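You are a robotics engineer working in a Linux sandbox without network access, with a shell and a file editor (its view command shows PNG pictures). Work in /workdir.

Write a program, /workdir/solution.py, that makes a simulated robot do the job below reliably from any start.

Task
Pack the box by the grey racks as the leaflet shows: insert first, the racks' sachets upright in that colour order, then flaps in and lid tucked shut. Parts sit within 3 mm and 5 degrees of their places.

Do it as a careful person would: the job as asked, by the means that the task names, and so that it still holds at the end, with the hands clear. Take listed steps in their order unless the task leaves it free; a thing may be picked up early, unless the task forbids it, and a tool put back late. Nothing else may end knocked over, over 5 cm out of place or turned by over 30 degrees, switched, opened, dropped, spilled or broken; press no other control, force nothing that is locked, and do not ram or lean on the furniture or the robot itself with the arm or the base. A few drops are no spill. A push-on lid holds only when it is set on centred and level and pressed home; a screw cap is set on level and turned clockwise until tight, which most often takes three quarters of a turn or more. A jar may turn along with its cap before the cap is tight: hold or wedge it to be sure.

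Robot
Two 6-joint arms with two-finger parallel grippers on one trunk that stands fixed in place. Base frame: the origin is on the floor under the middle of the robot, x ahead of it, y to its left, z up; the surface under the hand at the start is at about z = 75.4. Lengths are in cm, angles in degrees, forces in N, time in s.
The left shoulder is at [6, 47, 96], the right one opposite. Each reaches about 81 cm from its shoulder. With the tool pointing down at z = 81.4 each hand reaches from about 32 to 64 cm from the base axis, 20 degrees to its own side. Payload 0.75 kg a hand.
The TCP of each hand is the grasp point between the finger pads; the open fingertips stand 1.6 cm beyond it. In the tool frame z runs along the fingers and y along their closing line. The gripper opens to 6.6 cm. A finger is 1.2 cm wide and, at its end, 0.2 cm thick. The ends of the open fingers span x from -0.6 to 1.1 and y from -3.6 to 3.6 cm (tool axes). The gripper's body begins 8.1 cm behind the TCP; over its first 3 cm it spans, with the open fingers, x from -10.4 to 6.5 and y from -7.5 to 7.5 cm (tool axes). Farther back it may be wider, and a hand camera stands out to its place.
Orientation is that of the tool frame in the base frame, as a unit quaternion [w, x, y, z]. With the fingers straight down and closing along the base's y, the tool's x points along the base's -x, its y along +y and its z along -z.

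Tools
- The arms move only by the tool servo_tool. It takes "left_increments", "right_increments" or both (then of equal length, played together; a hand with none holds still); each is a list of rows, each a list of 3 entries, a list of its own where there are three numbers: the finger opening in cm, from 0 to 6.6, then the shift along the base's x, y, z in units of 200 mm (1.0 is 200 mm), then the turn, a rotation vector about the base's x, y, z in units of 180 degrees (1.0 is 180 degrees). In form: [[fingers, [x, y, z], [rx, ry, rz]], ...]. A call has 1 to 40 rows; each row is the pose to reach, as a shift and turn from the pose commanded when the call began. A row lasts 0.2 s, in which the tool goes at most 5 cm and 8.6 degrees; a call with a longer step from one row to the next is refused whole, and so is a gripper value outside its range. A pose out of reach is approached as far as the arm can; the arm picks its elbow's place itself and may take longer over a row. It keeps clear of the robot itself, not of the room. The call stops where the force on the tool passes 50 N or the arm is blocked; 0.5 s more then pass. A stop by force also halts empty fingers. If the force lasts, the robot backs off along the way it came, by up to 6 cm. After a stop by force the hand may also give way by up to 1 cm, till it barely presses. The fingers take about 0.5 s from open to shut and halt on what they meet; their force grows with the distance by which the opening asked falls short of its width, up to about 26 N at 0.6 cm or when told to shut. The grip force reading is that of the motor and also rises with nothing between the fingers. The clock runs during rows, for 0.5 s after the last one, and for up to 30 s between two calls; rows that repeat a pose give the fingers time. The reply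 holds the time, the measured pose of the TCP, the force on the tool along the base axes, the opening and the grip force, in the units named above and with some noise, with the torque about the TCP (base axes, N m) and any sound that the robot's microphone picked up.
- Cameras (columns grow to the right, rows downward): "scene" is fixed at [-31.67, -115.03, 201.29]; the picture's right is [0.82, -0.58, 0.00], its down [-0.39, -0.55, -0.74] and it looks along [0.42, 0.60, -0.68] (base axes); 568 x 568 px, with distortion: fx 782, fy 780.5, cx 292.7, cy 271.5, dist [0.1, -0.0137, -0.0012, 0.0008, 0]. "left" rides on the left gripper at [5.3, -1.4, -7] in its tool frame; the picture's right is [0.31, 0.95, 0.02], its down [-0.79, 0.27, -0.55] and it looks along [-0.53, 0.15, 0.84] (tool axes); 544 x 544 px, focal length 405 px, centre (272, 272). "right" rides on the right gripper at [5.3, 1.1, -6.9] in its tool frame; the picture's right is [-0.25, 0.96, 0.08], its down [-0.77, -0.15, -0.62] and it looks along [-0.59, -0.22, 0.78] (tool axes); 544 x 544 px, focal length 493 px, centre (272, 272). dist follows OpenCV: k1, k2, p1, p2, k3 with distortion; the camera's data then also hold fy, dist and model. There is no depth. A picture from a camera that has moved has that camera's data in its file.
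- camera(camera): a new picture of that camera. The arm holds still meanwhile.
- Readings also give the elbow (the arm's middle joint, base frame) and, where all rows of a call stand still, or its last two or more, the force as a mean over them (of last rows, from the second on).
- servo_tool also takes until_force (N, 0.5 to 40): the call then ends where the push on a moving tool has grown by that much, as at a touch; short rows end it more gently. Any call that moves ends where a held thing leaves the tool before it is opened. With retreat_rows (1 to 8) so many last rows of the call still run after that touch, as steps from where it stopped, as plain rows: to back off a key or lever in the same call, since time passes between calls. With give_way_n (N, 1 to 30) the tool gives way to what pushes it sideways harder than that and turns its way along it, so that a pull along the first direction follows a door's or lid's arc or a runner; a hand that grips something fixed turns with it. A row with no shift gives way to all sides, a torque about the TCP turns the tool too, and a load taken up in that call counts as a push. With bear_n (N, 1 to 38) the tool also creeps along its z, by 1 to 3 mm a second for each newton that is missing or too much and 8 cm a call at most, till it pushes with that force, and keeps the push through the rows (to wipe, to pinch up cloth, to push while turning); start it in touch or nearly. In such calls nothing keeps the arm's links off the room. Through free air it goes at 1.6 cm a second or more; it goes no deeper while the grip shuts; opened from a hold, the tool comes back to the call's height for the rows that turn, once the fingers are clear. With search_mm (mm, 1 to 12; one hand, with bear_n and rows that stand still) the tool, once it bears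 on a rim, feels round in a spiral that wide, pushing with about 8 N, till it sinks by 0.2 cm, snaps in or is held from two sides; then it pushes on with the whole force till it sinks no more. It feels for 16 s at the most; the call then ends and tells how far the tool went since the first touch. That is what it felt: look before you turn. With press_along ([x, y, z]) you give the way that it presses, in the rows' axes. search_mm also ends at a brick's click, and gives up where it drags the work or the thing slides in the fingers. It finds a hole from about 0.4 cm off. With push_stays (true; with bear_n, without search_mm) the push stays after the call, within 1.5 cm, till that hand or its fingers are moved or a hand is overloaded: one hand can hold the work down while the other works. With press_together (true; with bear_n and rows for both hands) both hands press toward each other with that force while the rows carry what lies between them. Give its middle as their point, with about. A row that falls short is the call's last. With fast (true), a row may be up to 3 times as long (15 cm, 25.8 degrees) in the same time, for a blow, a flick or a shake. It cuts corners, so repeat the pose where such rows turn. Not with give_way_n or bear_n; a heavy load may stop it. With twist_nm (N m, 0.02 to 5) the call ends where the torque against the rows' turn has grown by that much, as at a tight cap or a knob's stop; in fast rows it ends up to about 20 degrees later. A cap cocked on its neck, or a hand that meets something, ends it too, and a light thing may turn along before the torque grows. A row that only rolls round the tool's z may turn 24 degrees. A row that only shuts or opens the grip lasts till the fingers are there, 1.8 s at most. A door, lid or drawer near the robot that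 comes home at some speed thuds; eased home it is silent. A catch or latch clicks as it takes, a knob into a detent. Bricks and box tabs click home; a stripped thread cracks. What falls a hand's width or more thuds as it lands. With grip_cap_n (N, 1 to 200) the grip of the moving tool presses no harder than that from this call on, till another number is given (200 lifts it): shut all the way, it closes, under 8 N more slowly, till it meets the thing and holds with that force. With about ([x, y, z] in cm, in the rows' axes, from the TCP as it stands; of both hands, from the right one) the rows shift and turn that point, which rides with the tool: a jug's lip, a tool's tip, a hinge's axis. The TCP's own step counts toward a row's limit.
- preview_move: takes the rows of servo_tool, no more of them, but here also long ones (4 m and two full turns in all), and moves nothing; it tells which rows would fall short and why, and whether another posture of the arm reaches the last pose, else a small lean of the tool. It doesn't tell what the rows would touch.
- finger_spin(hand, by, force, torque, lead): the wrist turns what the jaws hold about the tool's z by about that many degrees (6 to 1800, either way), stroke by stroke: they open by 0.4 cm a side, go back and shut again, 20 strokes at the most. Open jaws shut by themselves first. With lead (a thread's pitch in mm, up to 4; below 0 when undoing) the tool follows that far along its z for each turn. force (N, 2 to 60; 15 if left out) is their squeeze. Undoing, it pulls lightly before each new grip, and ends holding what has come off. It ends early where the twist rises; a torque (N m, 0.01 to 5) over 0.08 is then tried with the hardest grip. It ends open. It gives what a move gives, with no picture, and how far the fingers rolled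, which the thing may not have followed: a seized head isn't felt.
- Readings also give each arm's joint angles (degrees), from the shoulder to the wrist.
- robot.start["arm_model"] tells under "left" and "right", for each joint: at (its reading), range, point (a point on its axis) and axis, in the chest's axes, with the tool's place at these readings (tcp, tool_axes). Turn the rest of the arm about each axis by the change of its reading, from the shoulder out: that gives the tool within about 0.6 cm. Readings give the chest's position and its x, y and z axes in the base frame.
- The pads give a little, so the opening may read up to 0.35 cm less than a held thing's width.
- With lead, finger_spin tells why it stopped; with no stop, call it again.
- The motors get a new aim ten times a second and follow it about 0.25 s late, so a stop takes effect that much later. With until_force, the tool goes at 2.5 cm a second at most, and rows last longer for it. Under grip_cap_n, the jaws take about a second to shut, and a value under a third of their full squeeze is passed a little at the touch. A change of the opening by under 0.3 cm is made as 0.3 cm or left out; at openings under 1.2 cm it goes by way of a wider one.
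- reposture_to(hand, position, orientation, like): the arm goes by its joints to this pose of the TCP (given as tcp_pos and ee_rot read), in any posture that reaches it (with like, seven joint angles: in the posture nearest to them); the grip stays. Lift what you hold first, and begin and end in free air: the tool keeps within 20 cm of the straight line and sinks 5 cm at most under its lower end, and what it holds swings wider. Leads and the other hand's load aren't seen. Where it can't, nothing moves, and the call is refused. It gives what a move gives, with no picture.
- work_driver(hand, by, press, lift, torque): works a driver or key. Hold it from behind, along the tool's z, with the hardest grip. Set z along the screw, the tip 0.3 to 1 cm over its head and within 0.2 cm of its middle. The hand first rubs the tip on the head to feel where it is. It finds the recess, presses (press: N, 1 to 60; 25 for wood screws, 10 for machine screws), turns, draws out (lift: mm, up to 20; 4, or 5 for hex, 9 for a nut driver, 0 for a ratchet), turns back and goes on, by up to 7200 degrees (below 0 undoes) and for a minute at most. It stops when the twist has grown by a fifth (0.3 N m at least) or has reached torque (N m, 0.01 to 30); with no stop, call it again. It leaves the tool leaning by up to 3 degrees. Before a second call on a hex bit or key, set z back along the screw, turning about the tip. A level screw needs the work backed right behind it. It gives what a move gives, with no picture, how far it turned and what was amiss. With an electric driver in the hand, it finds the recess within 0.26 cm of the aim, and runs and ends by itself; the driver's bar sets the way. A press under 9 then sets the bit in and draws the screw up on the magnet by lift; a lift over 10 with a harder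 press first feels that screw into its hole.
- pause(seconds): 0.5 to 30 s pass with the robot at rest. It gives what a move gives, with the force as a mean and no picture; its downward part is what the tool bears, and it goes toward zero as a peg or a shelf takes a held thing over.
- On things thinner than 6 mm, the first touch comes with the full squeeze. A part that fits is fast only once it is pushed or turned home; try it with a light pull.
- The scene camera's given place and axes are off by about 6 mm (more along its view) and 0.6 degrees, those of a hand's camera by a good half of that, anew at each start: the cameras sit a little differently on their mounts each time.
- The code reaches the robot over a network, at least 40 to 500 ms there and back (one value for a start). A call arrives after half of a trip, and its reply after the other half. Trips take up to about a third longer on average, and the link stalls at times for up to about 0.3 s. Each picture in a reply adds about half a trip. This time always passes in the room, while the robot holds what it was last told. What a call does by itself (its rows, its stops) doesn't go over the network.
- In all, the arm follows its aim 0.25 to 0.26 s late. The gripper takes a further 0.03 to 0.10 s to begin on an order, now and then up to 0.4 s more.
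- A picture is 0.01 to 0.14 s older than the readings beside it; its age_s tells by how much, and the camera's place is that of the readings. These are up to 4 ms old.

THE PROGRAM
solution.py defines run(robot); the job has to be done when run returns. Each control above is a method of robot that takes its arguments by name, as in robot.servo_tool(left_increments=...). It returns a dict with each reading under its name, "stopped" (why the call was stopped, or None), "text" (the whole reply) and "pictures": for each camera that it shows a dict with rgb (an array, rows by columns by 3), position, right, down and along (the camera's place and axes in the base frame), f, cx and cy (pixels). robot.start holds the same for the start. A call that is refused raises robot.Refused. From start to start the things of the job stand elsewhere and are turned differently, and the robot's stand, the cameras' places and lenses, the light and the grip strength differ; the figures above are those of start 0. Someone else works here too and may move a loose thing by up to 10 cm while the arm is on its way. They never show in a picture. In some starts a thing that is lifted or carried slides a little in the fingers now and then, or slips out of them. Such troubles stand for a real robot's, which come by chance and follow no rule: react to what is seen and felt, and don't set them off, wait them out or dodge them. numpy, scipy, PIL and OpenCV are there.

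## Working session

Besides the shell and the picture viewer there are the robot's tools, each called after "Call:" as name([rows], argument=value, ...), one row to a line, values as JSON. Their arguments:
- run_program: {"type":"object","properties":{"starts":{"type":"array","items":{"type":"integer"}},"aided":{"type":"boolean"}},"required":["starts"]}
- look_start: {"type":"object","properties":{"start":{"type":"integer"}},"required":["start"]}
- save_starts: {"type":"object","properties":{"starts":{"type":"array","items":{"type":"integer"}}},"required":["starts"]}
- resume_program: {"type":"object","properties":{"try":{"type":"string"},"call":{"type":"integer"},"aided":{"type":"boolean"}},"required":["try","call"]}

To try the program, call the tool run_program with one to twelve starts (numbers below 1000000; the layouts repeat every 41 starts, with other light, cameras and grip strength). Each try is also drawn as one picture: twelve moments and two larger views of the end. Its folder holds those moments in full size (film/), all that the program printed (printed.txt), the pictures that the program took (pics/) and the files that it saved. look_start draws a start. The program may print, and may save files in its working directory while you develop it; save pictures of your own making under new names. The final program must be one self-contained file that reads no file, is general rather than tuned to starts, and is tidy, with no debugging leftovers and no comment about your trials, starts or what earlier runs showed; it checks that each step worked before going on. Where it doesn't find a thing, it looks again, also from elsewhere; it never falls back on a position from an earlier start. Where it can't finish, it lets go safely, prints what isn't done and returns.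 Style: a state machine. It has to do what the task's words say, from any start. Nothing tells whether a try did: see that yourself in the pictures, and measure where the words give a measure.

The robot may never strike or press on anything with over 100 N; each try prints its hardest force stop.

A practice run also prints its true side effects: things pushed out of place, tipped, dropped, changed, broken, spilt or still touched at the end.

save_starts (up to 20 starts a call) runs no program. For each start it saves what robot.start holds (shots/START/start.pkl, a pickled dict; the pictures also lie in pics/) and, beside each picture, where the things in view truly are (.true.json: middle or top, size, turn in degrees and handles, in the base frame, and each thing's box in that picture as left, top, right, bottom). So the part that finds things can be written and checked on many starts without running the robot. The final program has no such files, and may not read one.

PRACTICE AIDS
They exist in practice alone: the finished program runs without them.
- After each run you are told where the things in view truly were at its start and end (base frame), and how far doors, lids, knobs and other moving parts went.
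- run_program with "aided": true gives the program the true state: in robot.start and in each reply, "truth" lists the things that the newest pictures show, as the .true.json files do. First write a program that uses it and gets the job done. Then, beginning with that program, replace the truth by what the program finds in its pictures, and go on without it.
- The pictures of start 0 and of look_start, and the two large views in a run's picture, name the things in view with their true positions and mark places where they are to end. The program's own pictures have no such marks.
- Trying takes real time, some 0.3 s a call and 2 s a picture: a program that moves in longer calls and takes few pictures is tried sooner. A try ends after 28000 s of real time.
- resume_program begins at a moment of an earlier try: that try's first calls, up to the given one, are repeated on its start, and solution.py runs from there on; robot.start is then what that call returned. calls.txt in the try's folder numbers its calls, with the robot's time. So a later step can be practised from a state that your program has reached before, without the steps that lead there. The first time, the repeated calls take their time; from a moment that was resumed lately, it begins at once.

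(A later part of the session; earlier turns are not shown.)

Call:
run_program(starts=[4,14,18,26,34,36,7,8], aided=true)

```text
start 4: the program ran to its end; ended at 884 s after 510 calls; force stops 0; side effects: none; picture: runs/045_start4/film.png
truly, at the start (base frame, cm): variety box middle [51.4, 3.2, 77.8], turned -66.0 degrees; slotted insert middle [61.7, 22.5, 75.9], turned -82.0 degrees; orange sachet middle [45.3, 19.4, 78.3]; orange sachet middle [46.3, -14.4, 78.3]; lemon sachet middle [49.4, 27.4, 78.3]; lemon sachet middle [48.7, -19.9, 78.3]; apple sachet middle [44.0, 16.7, 78.3]; apple sachet middle [49.9, -22.6, 78.3]; berry sachet middle [46.7, 22.0, 78.3]; berry sachet middle [45.1, -11.6, 78.3]; grape sachet middle [47.8, 24.9, 78.3]; grape sachet middle [47.5, -17.1, 78.3]; variety box left dust flap middle [48.6, 10.0, 82.1], turned to 118.0 degrees (shut 0.0, open 150.0); sachet rack middle [46.7, 22.0, 76.0], turned -117.0 degrees; variety box tuck flap middle [59.6, 6.9, 91.0], turned to 62.0 degrees (shut 10.0, open 80.0); variety box lid middle [57.9, 6.1, 85.7], turned to 115.0 degrees (shut 0.0, open 115.0)
truly, at the end (base frame, cm): variety box middle [48.4, 4.5, 77.8], turned -103.0 degrees; slotted insert middle [48.4, 4.6, 76.1], turned -104.0 degrees; orange sachet middle [50.0, 10.2, 77.8]; orange sachet middle [49.3, 8.3, 78.5]; lemon sachet middle [48.7, 7.2, 78.4]; lemon sachet middle [48.8, 6.8, 79.5]; apple sachet middle [48.3, 4.6, 78.7]; apple sachet middle [48.0, 1.6, 78.6]; berry sachet middle [47.4, 1.5, 80.2]; berry sachet middle [47.2, 0.9, 80.3]; grape sachet middle [47.4, 0.1, 78.4]; grape sachet middle [46.9, -0.8, 77.8]; sachet rack middle [47.5, -17.1, 76.0], turned -67.0 degrees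; sachet rack middle [46.7, 22.0, 76.0], turned -117.0 degrees; variety box tuck flap middle [48.4, 4.5, 90.4], turned to 58.4 degrees (shut 10.0, open 80.0); variety box left dust flap middle [50.0, 10.1, 81.8], turned to 38.9 degrees (shut 0.0, open 150.0)
truly, parts that move: variety box left dust flap turns from 0 (shut) to 150 (open) degrees: 118 at the start, 10.8 to 150 on the way, 38.9 at the end; variety box tuck flap turns from 10 (shut) to 80 (open) degrees: 62 at the start, 37.4 to 62 on the way, 58.4 at the end; variety box lid turns from 0 (shut) to 115 (open) degrees: 115 at the start, 40.8 to 116.6 on the way, 64.6 at the end; variety box right dust flap turns from 0 (shut) to 150 (open) degrees: 118 at the start, -0 to 138.8 on the way, 33.5 at the end
set_sachet: a place is out of the left hand's reach
The box is packed and shut.

start 14: the program ran to its end; ended at 98 s after 62 calls; force stops 0; side effects: none; picture: runs/045_start14/film.png
truly, at the start (base frame, cm): variety box middle [38.1, -1.4, 78.5], turned 5.0 degrees; slotted insert middle [48.4, 14.6, 76.6], turned -86.0 degrees; orange sachet middle [32.0, -28.1, 79.0]; orange sachet middle [31.9, 12.5, 79.0]; lemon sachet middle [31.8, -22.1, 79.0]; lemon sachet middle [34.2, 18.1, 79.0]; apple sachet middle [31.7, -19.0, 79.0]; apple sachet middle [31.9, -25.1, 79.0]; berry sachet middle [36.7, 23.7, 79.0]; berry sachet middle [31.6, -16.0, 79.0]; grape sachet middle [33.7, 15.0, 79.0]; grape sachet middle [35.5, 20.9, 79.0]; variety box tuck flap middle [37.4, 7.7, 91.9], turned to 62.0 degrees (shut 10.0, open 80.0); variety box lid middle [37.6, 5.8, 86.5], turned to 115.0 degrees (shut 0.0, open 115.0); variety box left dust flap middle [30.7, -1.7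, 82.9], turned to 118.0 degrees (shut 0.0, open 150.0); variety box right dust flap middle [45.5, -0.5, 82.9], turned to 118.0 degrees (shut 0.0, open 150.0)
truly, at the end (base frame, cm): variety box middle [38.1, -1.4, 78.5], turned 5.0 degrees; slotted insert middle [48.4, 14.6, 76.6], turned -86.0 degrees; orange sachet middle [32.0, -28.1, 79.0]; orange sachet middle [31.9, 12.5, 79.0]; lemon sachet middle [31.8, -22.1, 79.0]; lemon sachet middle [34.2, 18.1, 79.0]; apple sachet middle [31.7, -19.0, 79.0]; apple sachet middle [31.9, -25.1, 79.0]; berry sachet middle [36.7, 23.7, 79.0]; berry sachet middle [31.6, -16.0, 79.0]; grape sachet middle [33.7, 15.0, 79.0]; grape sachet middle [35.5, 20.9, 79.0]; variety box tuck flap middle [37.4, 7.7, 91.9], turned to 62.0 degrees (shut 10.0, open 80.0); variety box left dust flap middle [30.7, -1.7, 82.9], turned to 118.0 degrees (shut 0.0, open 150.0); variety box lid middle [37.6, 5.8, 86.5], turned to 115.0 degrees (shut 0.0, open 115.0); variety box right dust flap middle [45.5, -0.5, 82.9], turned to 118.0 degrees (shut 0.0, open 150.0)
truly, parts that move: variety box tuck flap turns from 10 (shut) to 80 (open) degrees: 62 at the start, 62 to 62 on the way, 62 at the end; variety box lid turns from 0 (shut) to 115 (open) degrees: 115 at the start, 115 to 115 on the way, 115 at the end; variety box left dust flap turns from 0 (shut) to 150 (open) degrees: 118 at the start, 118 to 118 on the way, 118 at the end; variety box right dust flap turns from 0 (shut) to 150 (open) degrees: 118 at the start, 118 to 118 on the way, 118 at the end
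place_box: the right hand finds no way
place_box: the right hand finds no way
place_box: the right hand finds no way
place_box: the right hand finds no way
giving up in recover

start 18: the program ran to its end; ended at 903 s after 531 calls; force stops 0; side effects: none; picture: runs/045_start18/film.png
truly, at the start (base frame, cm): variety box middle [47.3, 1.1, 78.3], turned -16.0 degrees; slotted insert middle [55.1, 23.1, 76.5], turned -90.0 degrees; orange sachet middle [42.6, 16.8, 78.8]; orange sachet middle [43.3, -15.9, 78.8]; lemon sachet middle [43.7, 25.6, 78.8]; lemon sachet middle [43.4, 13.8, 78.8]; apple sachet middle [43.1, -21.8, 78.8]; apple sachet middle [43.0, -24.8, 78.8]; berry sachet middle [43.7, 22.7, 78.8]; berry sachet middle [43.2, -18.9, 78.8]; grape sachet middle [43.6, 19.7, 78.8]; grape sachet middle [43.4, -12.9, 78.8]; variety box tuck flap middle [49.7, 9.6, 91.4], turned to 62.0 degrees (shut 10.0, open 80.0); variety box left dust flap middle [40.4, 3.3, 82.6], turned to 118.0 degrees (shut 0.0, open 150.0); variety box lid middle [49.2, 7.9, 86.1], turned to 115.0 degrees (shut 0.0, open 115.0); leaflet middle [62.0, -33.2, 90.5], turned -81.0 degrees
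truly, at the end (base frame, cm): variety box middle [49.8, 3.9, 78.3], turned -94.0 degrees; slotted insert middle [49.8, 4.0, 76.7], turned -94.0 degrees; orange sachet middle [50.5, 9.3, 78.4]; orange sachet middle [50.4, 8.2, 78.4]; lemon sachet middle [50.3, 6.9, 78.4]; lemon sachet middle [50.2, 5.7, 78.4]; apple sachet middle [50.2, 4.5, 78.4]; apple sachet middle [50.1, 3.3, 78.4]; berry sachet middle [50.0, 2.1, 78.4]; berry sachet middle [49.9, 1.1, 78.4]; grape sachet middle [49.8, -0.2, 78.4]; grape sachet middle [49.5, -1.4, 78.4]; variety box left dust flap middle [50.4, 9.4, 81.7], turned to 10.9 degrees (shut 0.0, open 150.0); variety box tuck flap middle [45.4, 4.2, 86.4], turned to 63.0 degrees (shut 10.0, open 80.0); variety box lid middle [50.5, 3.9, 84.1], turned to 29.9 degrees (shut 0.0, open 115.0); marker pen middle [65.6, 14.2, 76.0], turned 4.0 degrees
truly, parts that move: variety box tuck flap turns from 10 (shut) to 80 (open) degrees: 62 at the start, 47.6 to 80 on the way, 63 at the end; variety box left dust flap turns from 0 (shut) to 150 (open) degrees: 118 at the start, -0 to 118 on the way, 10.9 at the end; variety box lid turns from 0 (shut) to 115 (open) degrees: 115 at the start, 0.2 to 115.3 on the way, 29.9 at the end; variety box right dust flap turns from 0 (shut) to 150 (open) degrees: 118 at the start, 1 to 118 on the way, 10.9 at the end
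giving up in tuck_lid

start 26: the program ran to its end; ended at 181 s after 107 calls; force stops 0; side effects: none; picture: runs/045_start26/film.png
truly, at the start (base frame, cm): variety box middle [46.4, -2.2, 77.9], turned -77.0 degrees; slotted insert middle [59.5, 19.7, 76.0], turned -6.0 degrees; orange sachet middle [44.0, 13.1, 78.4]; orange sachet middle [45.6, 22.3, 78.4]; lemon sachet middle [45.7, 15.9, 78.4]; lemon sachet middle [39.9, -20.1, 78.4]; apple sachet middle [43.5, 10.1, 78.4]; apple sachet middle [39.2, -26.2, 78.4]; berry sachet middle [41.0, -17.1, 78.4]; berry sachet middle [39.6, -23.2, 78.4]; grape sachet middle [41.4, -14.0, 78.4]; grape sachet middle [45.0, 19.3, 78.4]; variety box right dust flap middle [48.4, -9.5, 82.4], turned to 118.0 degrees (shut 0.0, open 150.0); variety box tuck flap middle [55.5, 0.0, 91.6], turned to 62.0 degrees (shut 10.0, open 80.0); variety box left dust flap middle [45.0, 5.3, 82.4], turned to 118.0 degrees (shut 0.0, open 150.0); variety box lid middle [53.6, -0.5, 86.1], turned to 115.0 degrees (shut 0.0, open 115.0)
truly, at the end (base frame, cm): variety box middle [46.4, -2.2, 77.9], turned -77.0 degrees; slotted insert middle [59.5, 19.7, 76.0], turned -6.0 degrees; orange sachet middle [44.0, 13.1, 78.4]; orange sachet middle [45.6, 22.3, 78.4]; lemon sachet middle [45.7, 15.9, 78.4]; lemon sachet middle [39.9, -20.1, 78.4]; apple sachet middle [43.5, 10.1, 78.4]; apple sachet middle [39.2, -26.2, 78.4]; berry sachet middle [41.0, -17.1, 78.4]; berry sachet middle [39.6, -23.2, 78.4]; grape sachet middle [41.4, -14.0, 78.4]; grape sachet middle [45.0, 19.3, 78.4]; variety box left dust flap middle [45.0, 5.3, 82.4], turned to 118.0 degrees (shut 0.0, open 150.0); sachet rack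 middle [39.9, -20.1, 76.1], turned -97.0 degrees; variety box tuck flap middle [55.5, 0.0, 91.6], turned to 62.0 degrees (shut 10.0, open 80.0); variety box right dust flap middle [48.4, -9.5, 82.4], turned to 118.0 degrees (shut 0.0, open 150.0)
truly, parts that move: variety box right dust flap turns from 0 (shut) to 150 (open) degrees: 118 at the start, 118 to 118 on the way, 118 at the end; variety box tuck flap turns from 10 (shut) to 80 (open) degrees: 62 at the start, 62 to 62 on the way, 62 at the end; variety box left dust flap turns from 0 (shut) to 150 (open) degrees: 118 at the start, 118 to 118 on the way, 118 at the end; variety box lid turns from 0 (shut) to 115 (open) degrees: 115 at the start, 115 to 115 on the way, 115 at the end
survey: the leaflet can't be read
survey: the leaflet can't be read
survey: the leaflet can't be read
giving up in survey

start 34: the program ran to its end; ended at 723 s after 455 calls; force stops 0; side effects: none; picture: runs/045_start34/film.png
truly, at the start (base frame, cm): variety box middle [43.5, -2.7, 78.8], turned -86.0 degrees; slotted insert middle [47.8, 19.9, 76.9], turned -78.0 degrees; orange sachet middle [31.9, -20.9, 79.3]; orange sachet middle [31.6, -14.9, 79.3]; lemon sachet middle [31.4, 8.0, 79.3]; lemon sachet middle [31.2, 11.0, 79.3]; apple sachet middle [31.0, 14.0, 79.3]; apple sachet middle [32.0, -23.9, 79.3]; berry sachet middle [30.9, 17.0, 79.3]; berry sachet middle [32.3, -17.9, 79.3]; grape sachet middle [31.5, 5.0, 79.3]; grape sachet middle [32.4, -11.9, 79.3]; variety box right dust flap middle [44.3, -10.0, 83.1], turned to 118.0 degrees (shut 0.0, open 150.0); leaflet middle [50.2, -34.5, 91.0], turned -87.0 degrees; variety box tuck flap middle [52.4, -2.1, 92.1],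 turned to 62.0 degrees (shut 10.0, open 80.0); sachet rack middle [31.8, -17.9, 77.0], turned -87.0 degrees
truly, at the end (base frame, cm): variety box middle [42.8, -7.2, 78.8], turned -106.0 degrees; slotted insert middle [42.7, -7.3, 77.1], turned -106.0 degrees; orange sachet middle [43.9, -3.2, 78.9]; orange sachet middle [44.0, -1.7, 78.9]; lemon sachet middle [43.2, -5.4, 78.9]; lemon sachet middle [43.4, -4.2, 78.9]; apple sachet middle [42.9, -6.9, 78.9]; apple sachet middle [42.5, -7.8, 78.9]; berry sachet middle [42.1, -9.0, 78.9]; berry sachet middle [41.6, -10.1, 78.9]; grape sachet middle [41.2, -11.4, 78.9]; grape sachet middle [40.9, -12.5, 78.9]; variety box right dust flap middle [41.4, -12.9, 82.8], turned to 39.9 degrees (shut 0.0, open 150.0); variety box lid middle [49.8, -9.2, 86.7], turned to 115.8 degrees (shut 0.0, open 115.0); sachet rack middle [31.8, -17.9, 77.0], turned -87.0 degrees; variety box tuck flap middle [51.6, -9.7, 92.0], turned to 62.0 degrees (shut 10.0, open 80.0)
truly, parts that move: variety box right dust flap turns from 0 (shut) to 150 (open) degrees: 118 at the start, -0 to 121.9 on the way, 39.9 at the end; variety box tuck flap turns from 10 (shut) to 80 (open) degrees: 62 at the start, 62 to 62 on the way, 62 at the end; variety box left dust flap turns from 0 (shut) to 150 (open) degrees: 118 at the start, -0 to 150 on the way, 40.7 at the end; variety box lid turns from 0 (shut) to 115 (open) degrees: 115 at the start, 115 to 115.8 on the way, 115.8 at the end
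giving up in check_flaps

start 36: the program ran to its end; ended at 483 s after 320 calls; force stops 0; side effects: none; picture: runs/045_start36/film.png
truly, at the start (base frame, cm): variety box middle [51.7, -0.7, 77.8], turned -80.0 degrees; slotted insert middle [56.7, 21.8, 75.8], turned -84.0 degrees; orange sachet middle [49.6, -15.9, 78.2]; orange sachet middle [48.0, -18.9, 78.2]; lemon sachet middle [45.1, 15.0, 78.2]; lemon sachet middle [45.4, 11.8, 78.2]; apple sachet middle [43.1, 25.9, 78.2]; apple sachet middle [44.7, 18.1, 78.2]; berry sachet middle [47.3, -28.4, 78.2]; berry sachet middle [47.5, -25.2, 78.2]; grape sachet middle [44.4, 21.3, 78.2]; grape sachet middle [48.1, -22.1, 78.2]; variety box right dust flap middle [53.3, -8.2, 82.3], turned to 117.4 degrees (shut 0.0, open 150.0); sachet rack middle [47.8, -22.1, 75.9], turned -94.0 degrees; variety box lid middle [59.1, 0.7, 86.1], turned to 115.0 degrees (shut 0.0, open 115.0); variety box tuck flap middle [61.0, 1.0, 91.7], turned to 62.0 degrees (shut 10.0, open 80.0)
truly, at the end (base frame, cm): variety box middle [45.1, 1.4, 77.8], turned -90.0 degrees; slotted insert middle [45.1, 1.3, 76.0], turned -90.0 degrees; orange sachet middle [45.0, 7.3, 77.8]; orange sachet middle [45.1, 5.8, 77.8]; lemon sachet middle [45.2, 4.6, 77.8]; lemon sachet middle [45.2, 3.2, 77.8]; apple sachet middle [43.1, 25.9, 78.2]; apple sachet middle [44.7, 18.1, 78.2]; berry sachet middle [47.3, -28.4, 78.2]; berry sachet middle [47.5, -25.2, 78.2]; grape sachet middle [44.4, 21.3, 78.2]; grape sachet middle [48.1, -22.1, 78.2]; variety box right dust flap middle [45.4, -6.3, 82.3], turned to 117.4 degrees (shut 0.0, open 150.0); variety box left dust flap middle [45.3, 9.1, 82.3],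 turned to 118.2 degrees (shut 0.0, open 150.0); variety box tuck flap middle [54.8, 1.4, 91.6], turned to 62.0 degrees (shut 10.0, open 80.0); variety box lid middle [52.7, 1.4, 86.0], turned to 116.1 degrees (shut 0.0, open 115.0)
truly, parts that move: variety box right dust flap turns from 0 (shut) to 150 (open) degrees: 117.4 at the start, 117.4 to 117.4 on the way, 117.4 at the end; variety box lid turns from 0 (shut) to 115 (open) degrees: 115 at the start, 115 to 116.1 on the way, 116.1 at the end; variety box tuck flap turns from 10 (shut) to 80 (open) degrees: 62 at the start, 62 to 62 on the way, 62 at the end; variety box left dust flap turns from 0 (shut) to 150 (open) degrees: 118 at the start, 118 to 118.2 on the way, 118.2 at the end
survey: the right rack doesn't show five sachets
take_sachet: a green sachet isn't where it was
take_sachet: a green sachet isn't where it was
take_sachet: a green sachet isn't where it was
giving up in take_sachet

start 7: the program ran to its end; ended at 568 s after 370 calls; force stops 0; side effects: vb sachet8 is still touched; picture: runs/045_start7/film.png
truly, at the start (base frame, cm): variety box middle [46.3, 1.1, 78.6], turned -119.0 degrees; slotted insert middle [46.7, 18.6, 76.6], turned -98.0 degrees; orange sachet middle [33.7, 15.7, 79.0]; orange sachet middle [34.8, -22.0, 79.0]; lemon sachet middle [34.5, 28.3, 79.0]; lemon sachet middle [35.0, -25.2, 79.0]; apple sachet middle [33.2, -15.8, 79.0]; apple sachet middle [34.3, 25.2, 79.0]; berry sachet middle [33.8, -18.9, 79.0]; berry sachet middle [34.1, 22.0, 79.0]; grape sachet middle [34.4, 18.8, 79.0]; grape sachet middle [36.7, -28.1, 79.0]; variety box left dust flap middle [50.2, 7.7, 83.1], turned to 118.0 degrees (shut 0.0, open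 150.0); variety box right dust flap middle [42.8, -5.7, 83.1], turned to 118.0 degrees (shut 0.0, open 150.0); variety box tuck flap middle [54.5, -3.4, 92.5], turned to 62.0 degrees (shut 10.0, open 80.0); sachet rack middle [34.1, 22.0, 76.7], turned -94.0 degrees
truly, at the end (base frame, cm): variety box middle [36.6, -0.1, 78.6], turned -91.0 degrees; slotted insert middle [36.5, -0.2, 76.8], turned -91.0 degrees; orange sachet middle [36.7, 5.5, 78.6]; orange sachet middle [36.5, 4.4, 78.6]; lemon sachet middle [36.8, 3.0, 78.6]; lemon sachet middle [36.5, 1.8, 78.6]; apple sachet middle [36.6, -0.9, 78.6]; apple sachet middle [36.6, 0.6, 78.6]; berry sachet middle [36.4, -4.0, 80.1]; berry sachet middle [36.6, -3.2, 78.5]; grape sachet middle [23.2, 30.2, 100.7]; grape sachet middle [36.7, -28.1, 79.0]; variety box tuck flap middle [46.2, -0.2, 92.4], turned to 62.0 degrees (shut 10.0, open 80.0); variety box right dust flap middle [36.8, -7.8, 83.1], turned to 118.0 degrees (shut 0.0, open 150.0); variety box left dust flap middle [37.0, 7.6, 83.1], turned to 118.0 degrees (shut 0.0, open 150.0); variety box lid middle [44.2, -0.2, 86.8], turned to 115.4 degrees (shut 0.0, open 115.0)
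truly, parts that move: variety box left dust flap turns from 0 (shut) to 150 (open) degrees: 118 at the start, 118 to 118 on the way, 118 at the end; variety box right dust flap turns from 0 (shut) to 150 (open) degrees: 118 at the start, 118 to 118 on the way, 118 at the end; variety box tuck flap turns from 10 (shut) to 80 (open) degrees: 62 at the start, 62 to 62 on the way, 62 at the end; variety box lid turns from 0 (shut) to 115 (open) degrees: 114.9 at the start, 114.9 to 115.4 on the way, 115.4 at the end
set_sachet: a place is out of the left hand's reach
set_sachet: the right hand has no room for a view
set_sachet: the right hand has no room for a view
giving up in set_sachet

start 8: the program ran to its end; ended at 878 s after 544 calls; force stops 0; side effects: none; picture: runs/045_start8/film.png
truly, at the start (base frame, cm): variety box middle [43.2, -3.2, 78.6], turned -101.0 degrees; slotted insert middle [49.3, 19.0, 76.6], turned -92.0 degrees; orange sachet middle [37.4, 15.5, 79.1]; orange sachet middle [36.3, 18.7, 79.1]; lemon sachet middle [34.5, -18.6, 79.1]; lemon sachet middle [36.6, 12.5, 79.1]; apple sachet middle [37.9, 24.9, 79.1]; apple sachet middle [34.7, -24.8, 79.1]; berry sachet middle [36.0, 22.0, 79.1]; berry sachet middle [34.6, -21.7, 79.1]; grape sachet middle [34.8, -27.9, 79.1]; grape sachet middle [34.9, -31.1, 79.1]; variety box right dust flap middle [42.0, -10.8, 83.0], turned to 118.0 degrees (shut 0.0, open 150.0); variety box tuck flap middle [52.4, -5.0, 92.3], turned to 62.0 degrees (shut 10.0, open 80.0); variety box lid middle [50.5, -4.6, 86.8], turned to 115.0 degrees (shut 0.0, open 115.0); variety box left dust flap middle [44.8, 4.2, 83.0], turned to 118.0 degrees (shut 0.0, open 150.0)
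truly, at the end (base frame, cm): variety box middle [47.4, -4.7, 78.6], turned -93.0 degrees; slotted insert middle [47.3, -4.6, 76.8], turned -93.0 degrees; orange sachet middle [47.4, -0.3, 78.6]; orange sachet middle [47.4, 1.0, 78.6]; lemon sachet middle [47.2, -2.8, 78.6]; lemon sachet middle [47.6, -1.5, 78.6]; apple sachet middle [47.5, -4.0, 78.6]; apple sachet middle [47.1, -5.1, 78.6]; berry sachet middle [47.1, -7.2, 78.3]; berry sachet middle [46.8, -7.5, 80.0]; grape sachet middle [46.8, -8.9, 78.6]; grape sachet middle [46.8, -10.2, 78.6]; variety box tuck flap middle [41.8, -4.3, 84.0], turned to 58.4 degrees (shut 10.0, open 80.0); variety box lid middle [47.6, -4.7, 83.3], turned to 13.7 degrees (shut 0.0, open 115.0); variety box right dust flap middle [47.3, -10.5, 82.0], turned to 5.2 degrees (shut 0.0, open 150.0); variety box left dust flap middle [48.0, 1.1, 82.0], turned to 5.1 degrees (shut 0.0, open 150.0)
truly, parts that move: variety box right dust flap turns from 0 (shut) to 150 (open) degrees: 118 at the start, -0 to 118 on the way, 5.2 at the end; variety box tuck flap turns from 10 (shut) to 80 (open) degrees: 62 at the start, 18.8 to 80 on the way, 58.4 at the end; variety box lid turns from 0 (shut) to 115 (open) degrees: 115 at the start, 0.2 to 115.7 on the way, 13.7 at the end; variety box left dust flap turns from 0 (shut) to 150 (open) degrees: 118 at the start, 0.2 to 150 on the way, 5.1 at the end
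tuck_lid: a place is out of the left hand's reach
recover: the box can't be seen
recover: the box can't be seen
recover: the box can't be seen
giving up in recover
```

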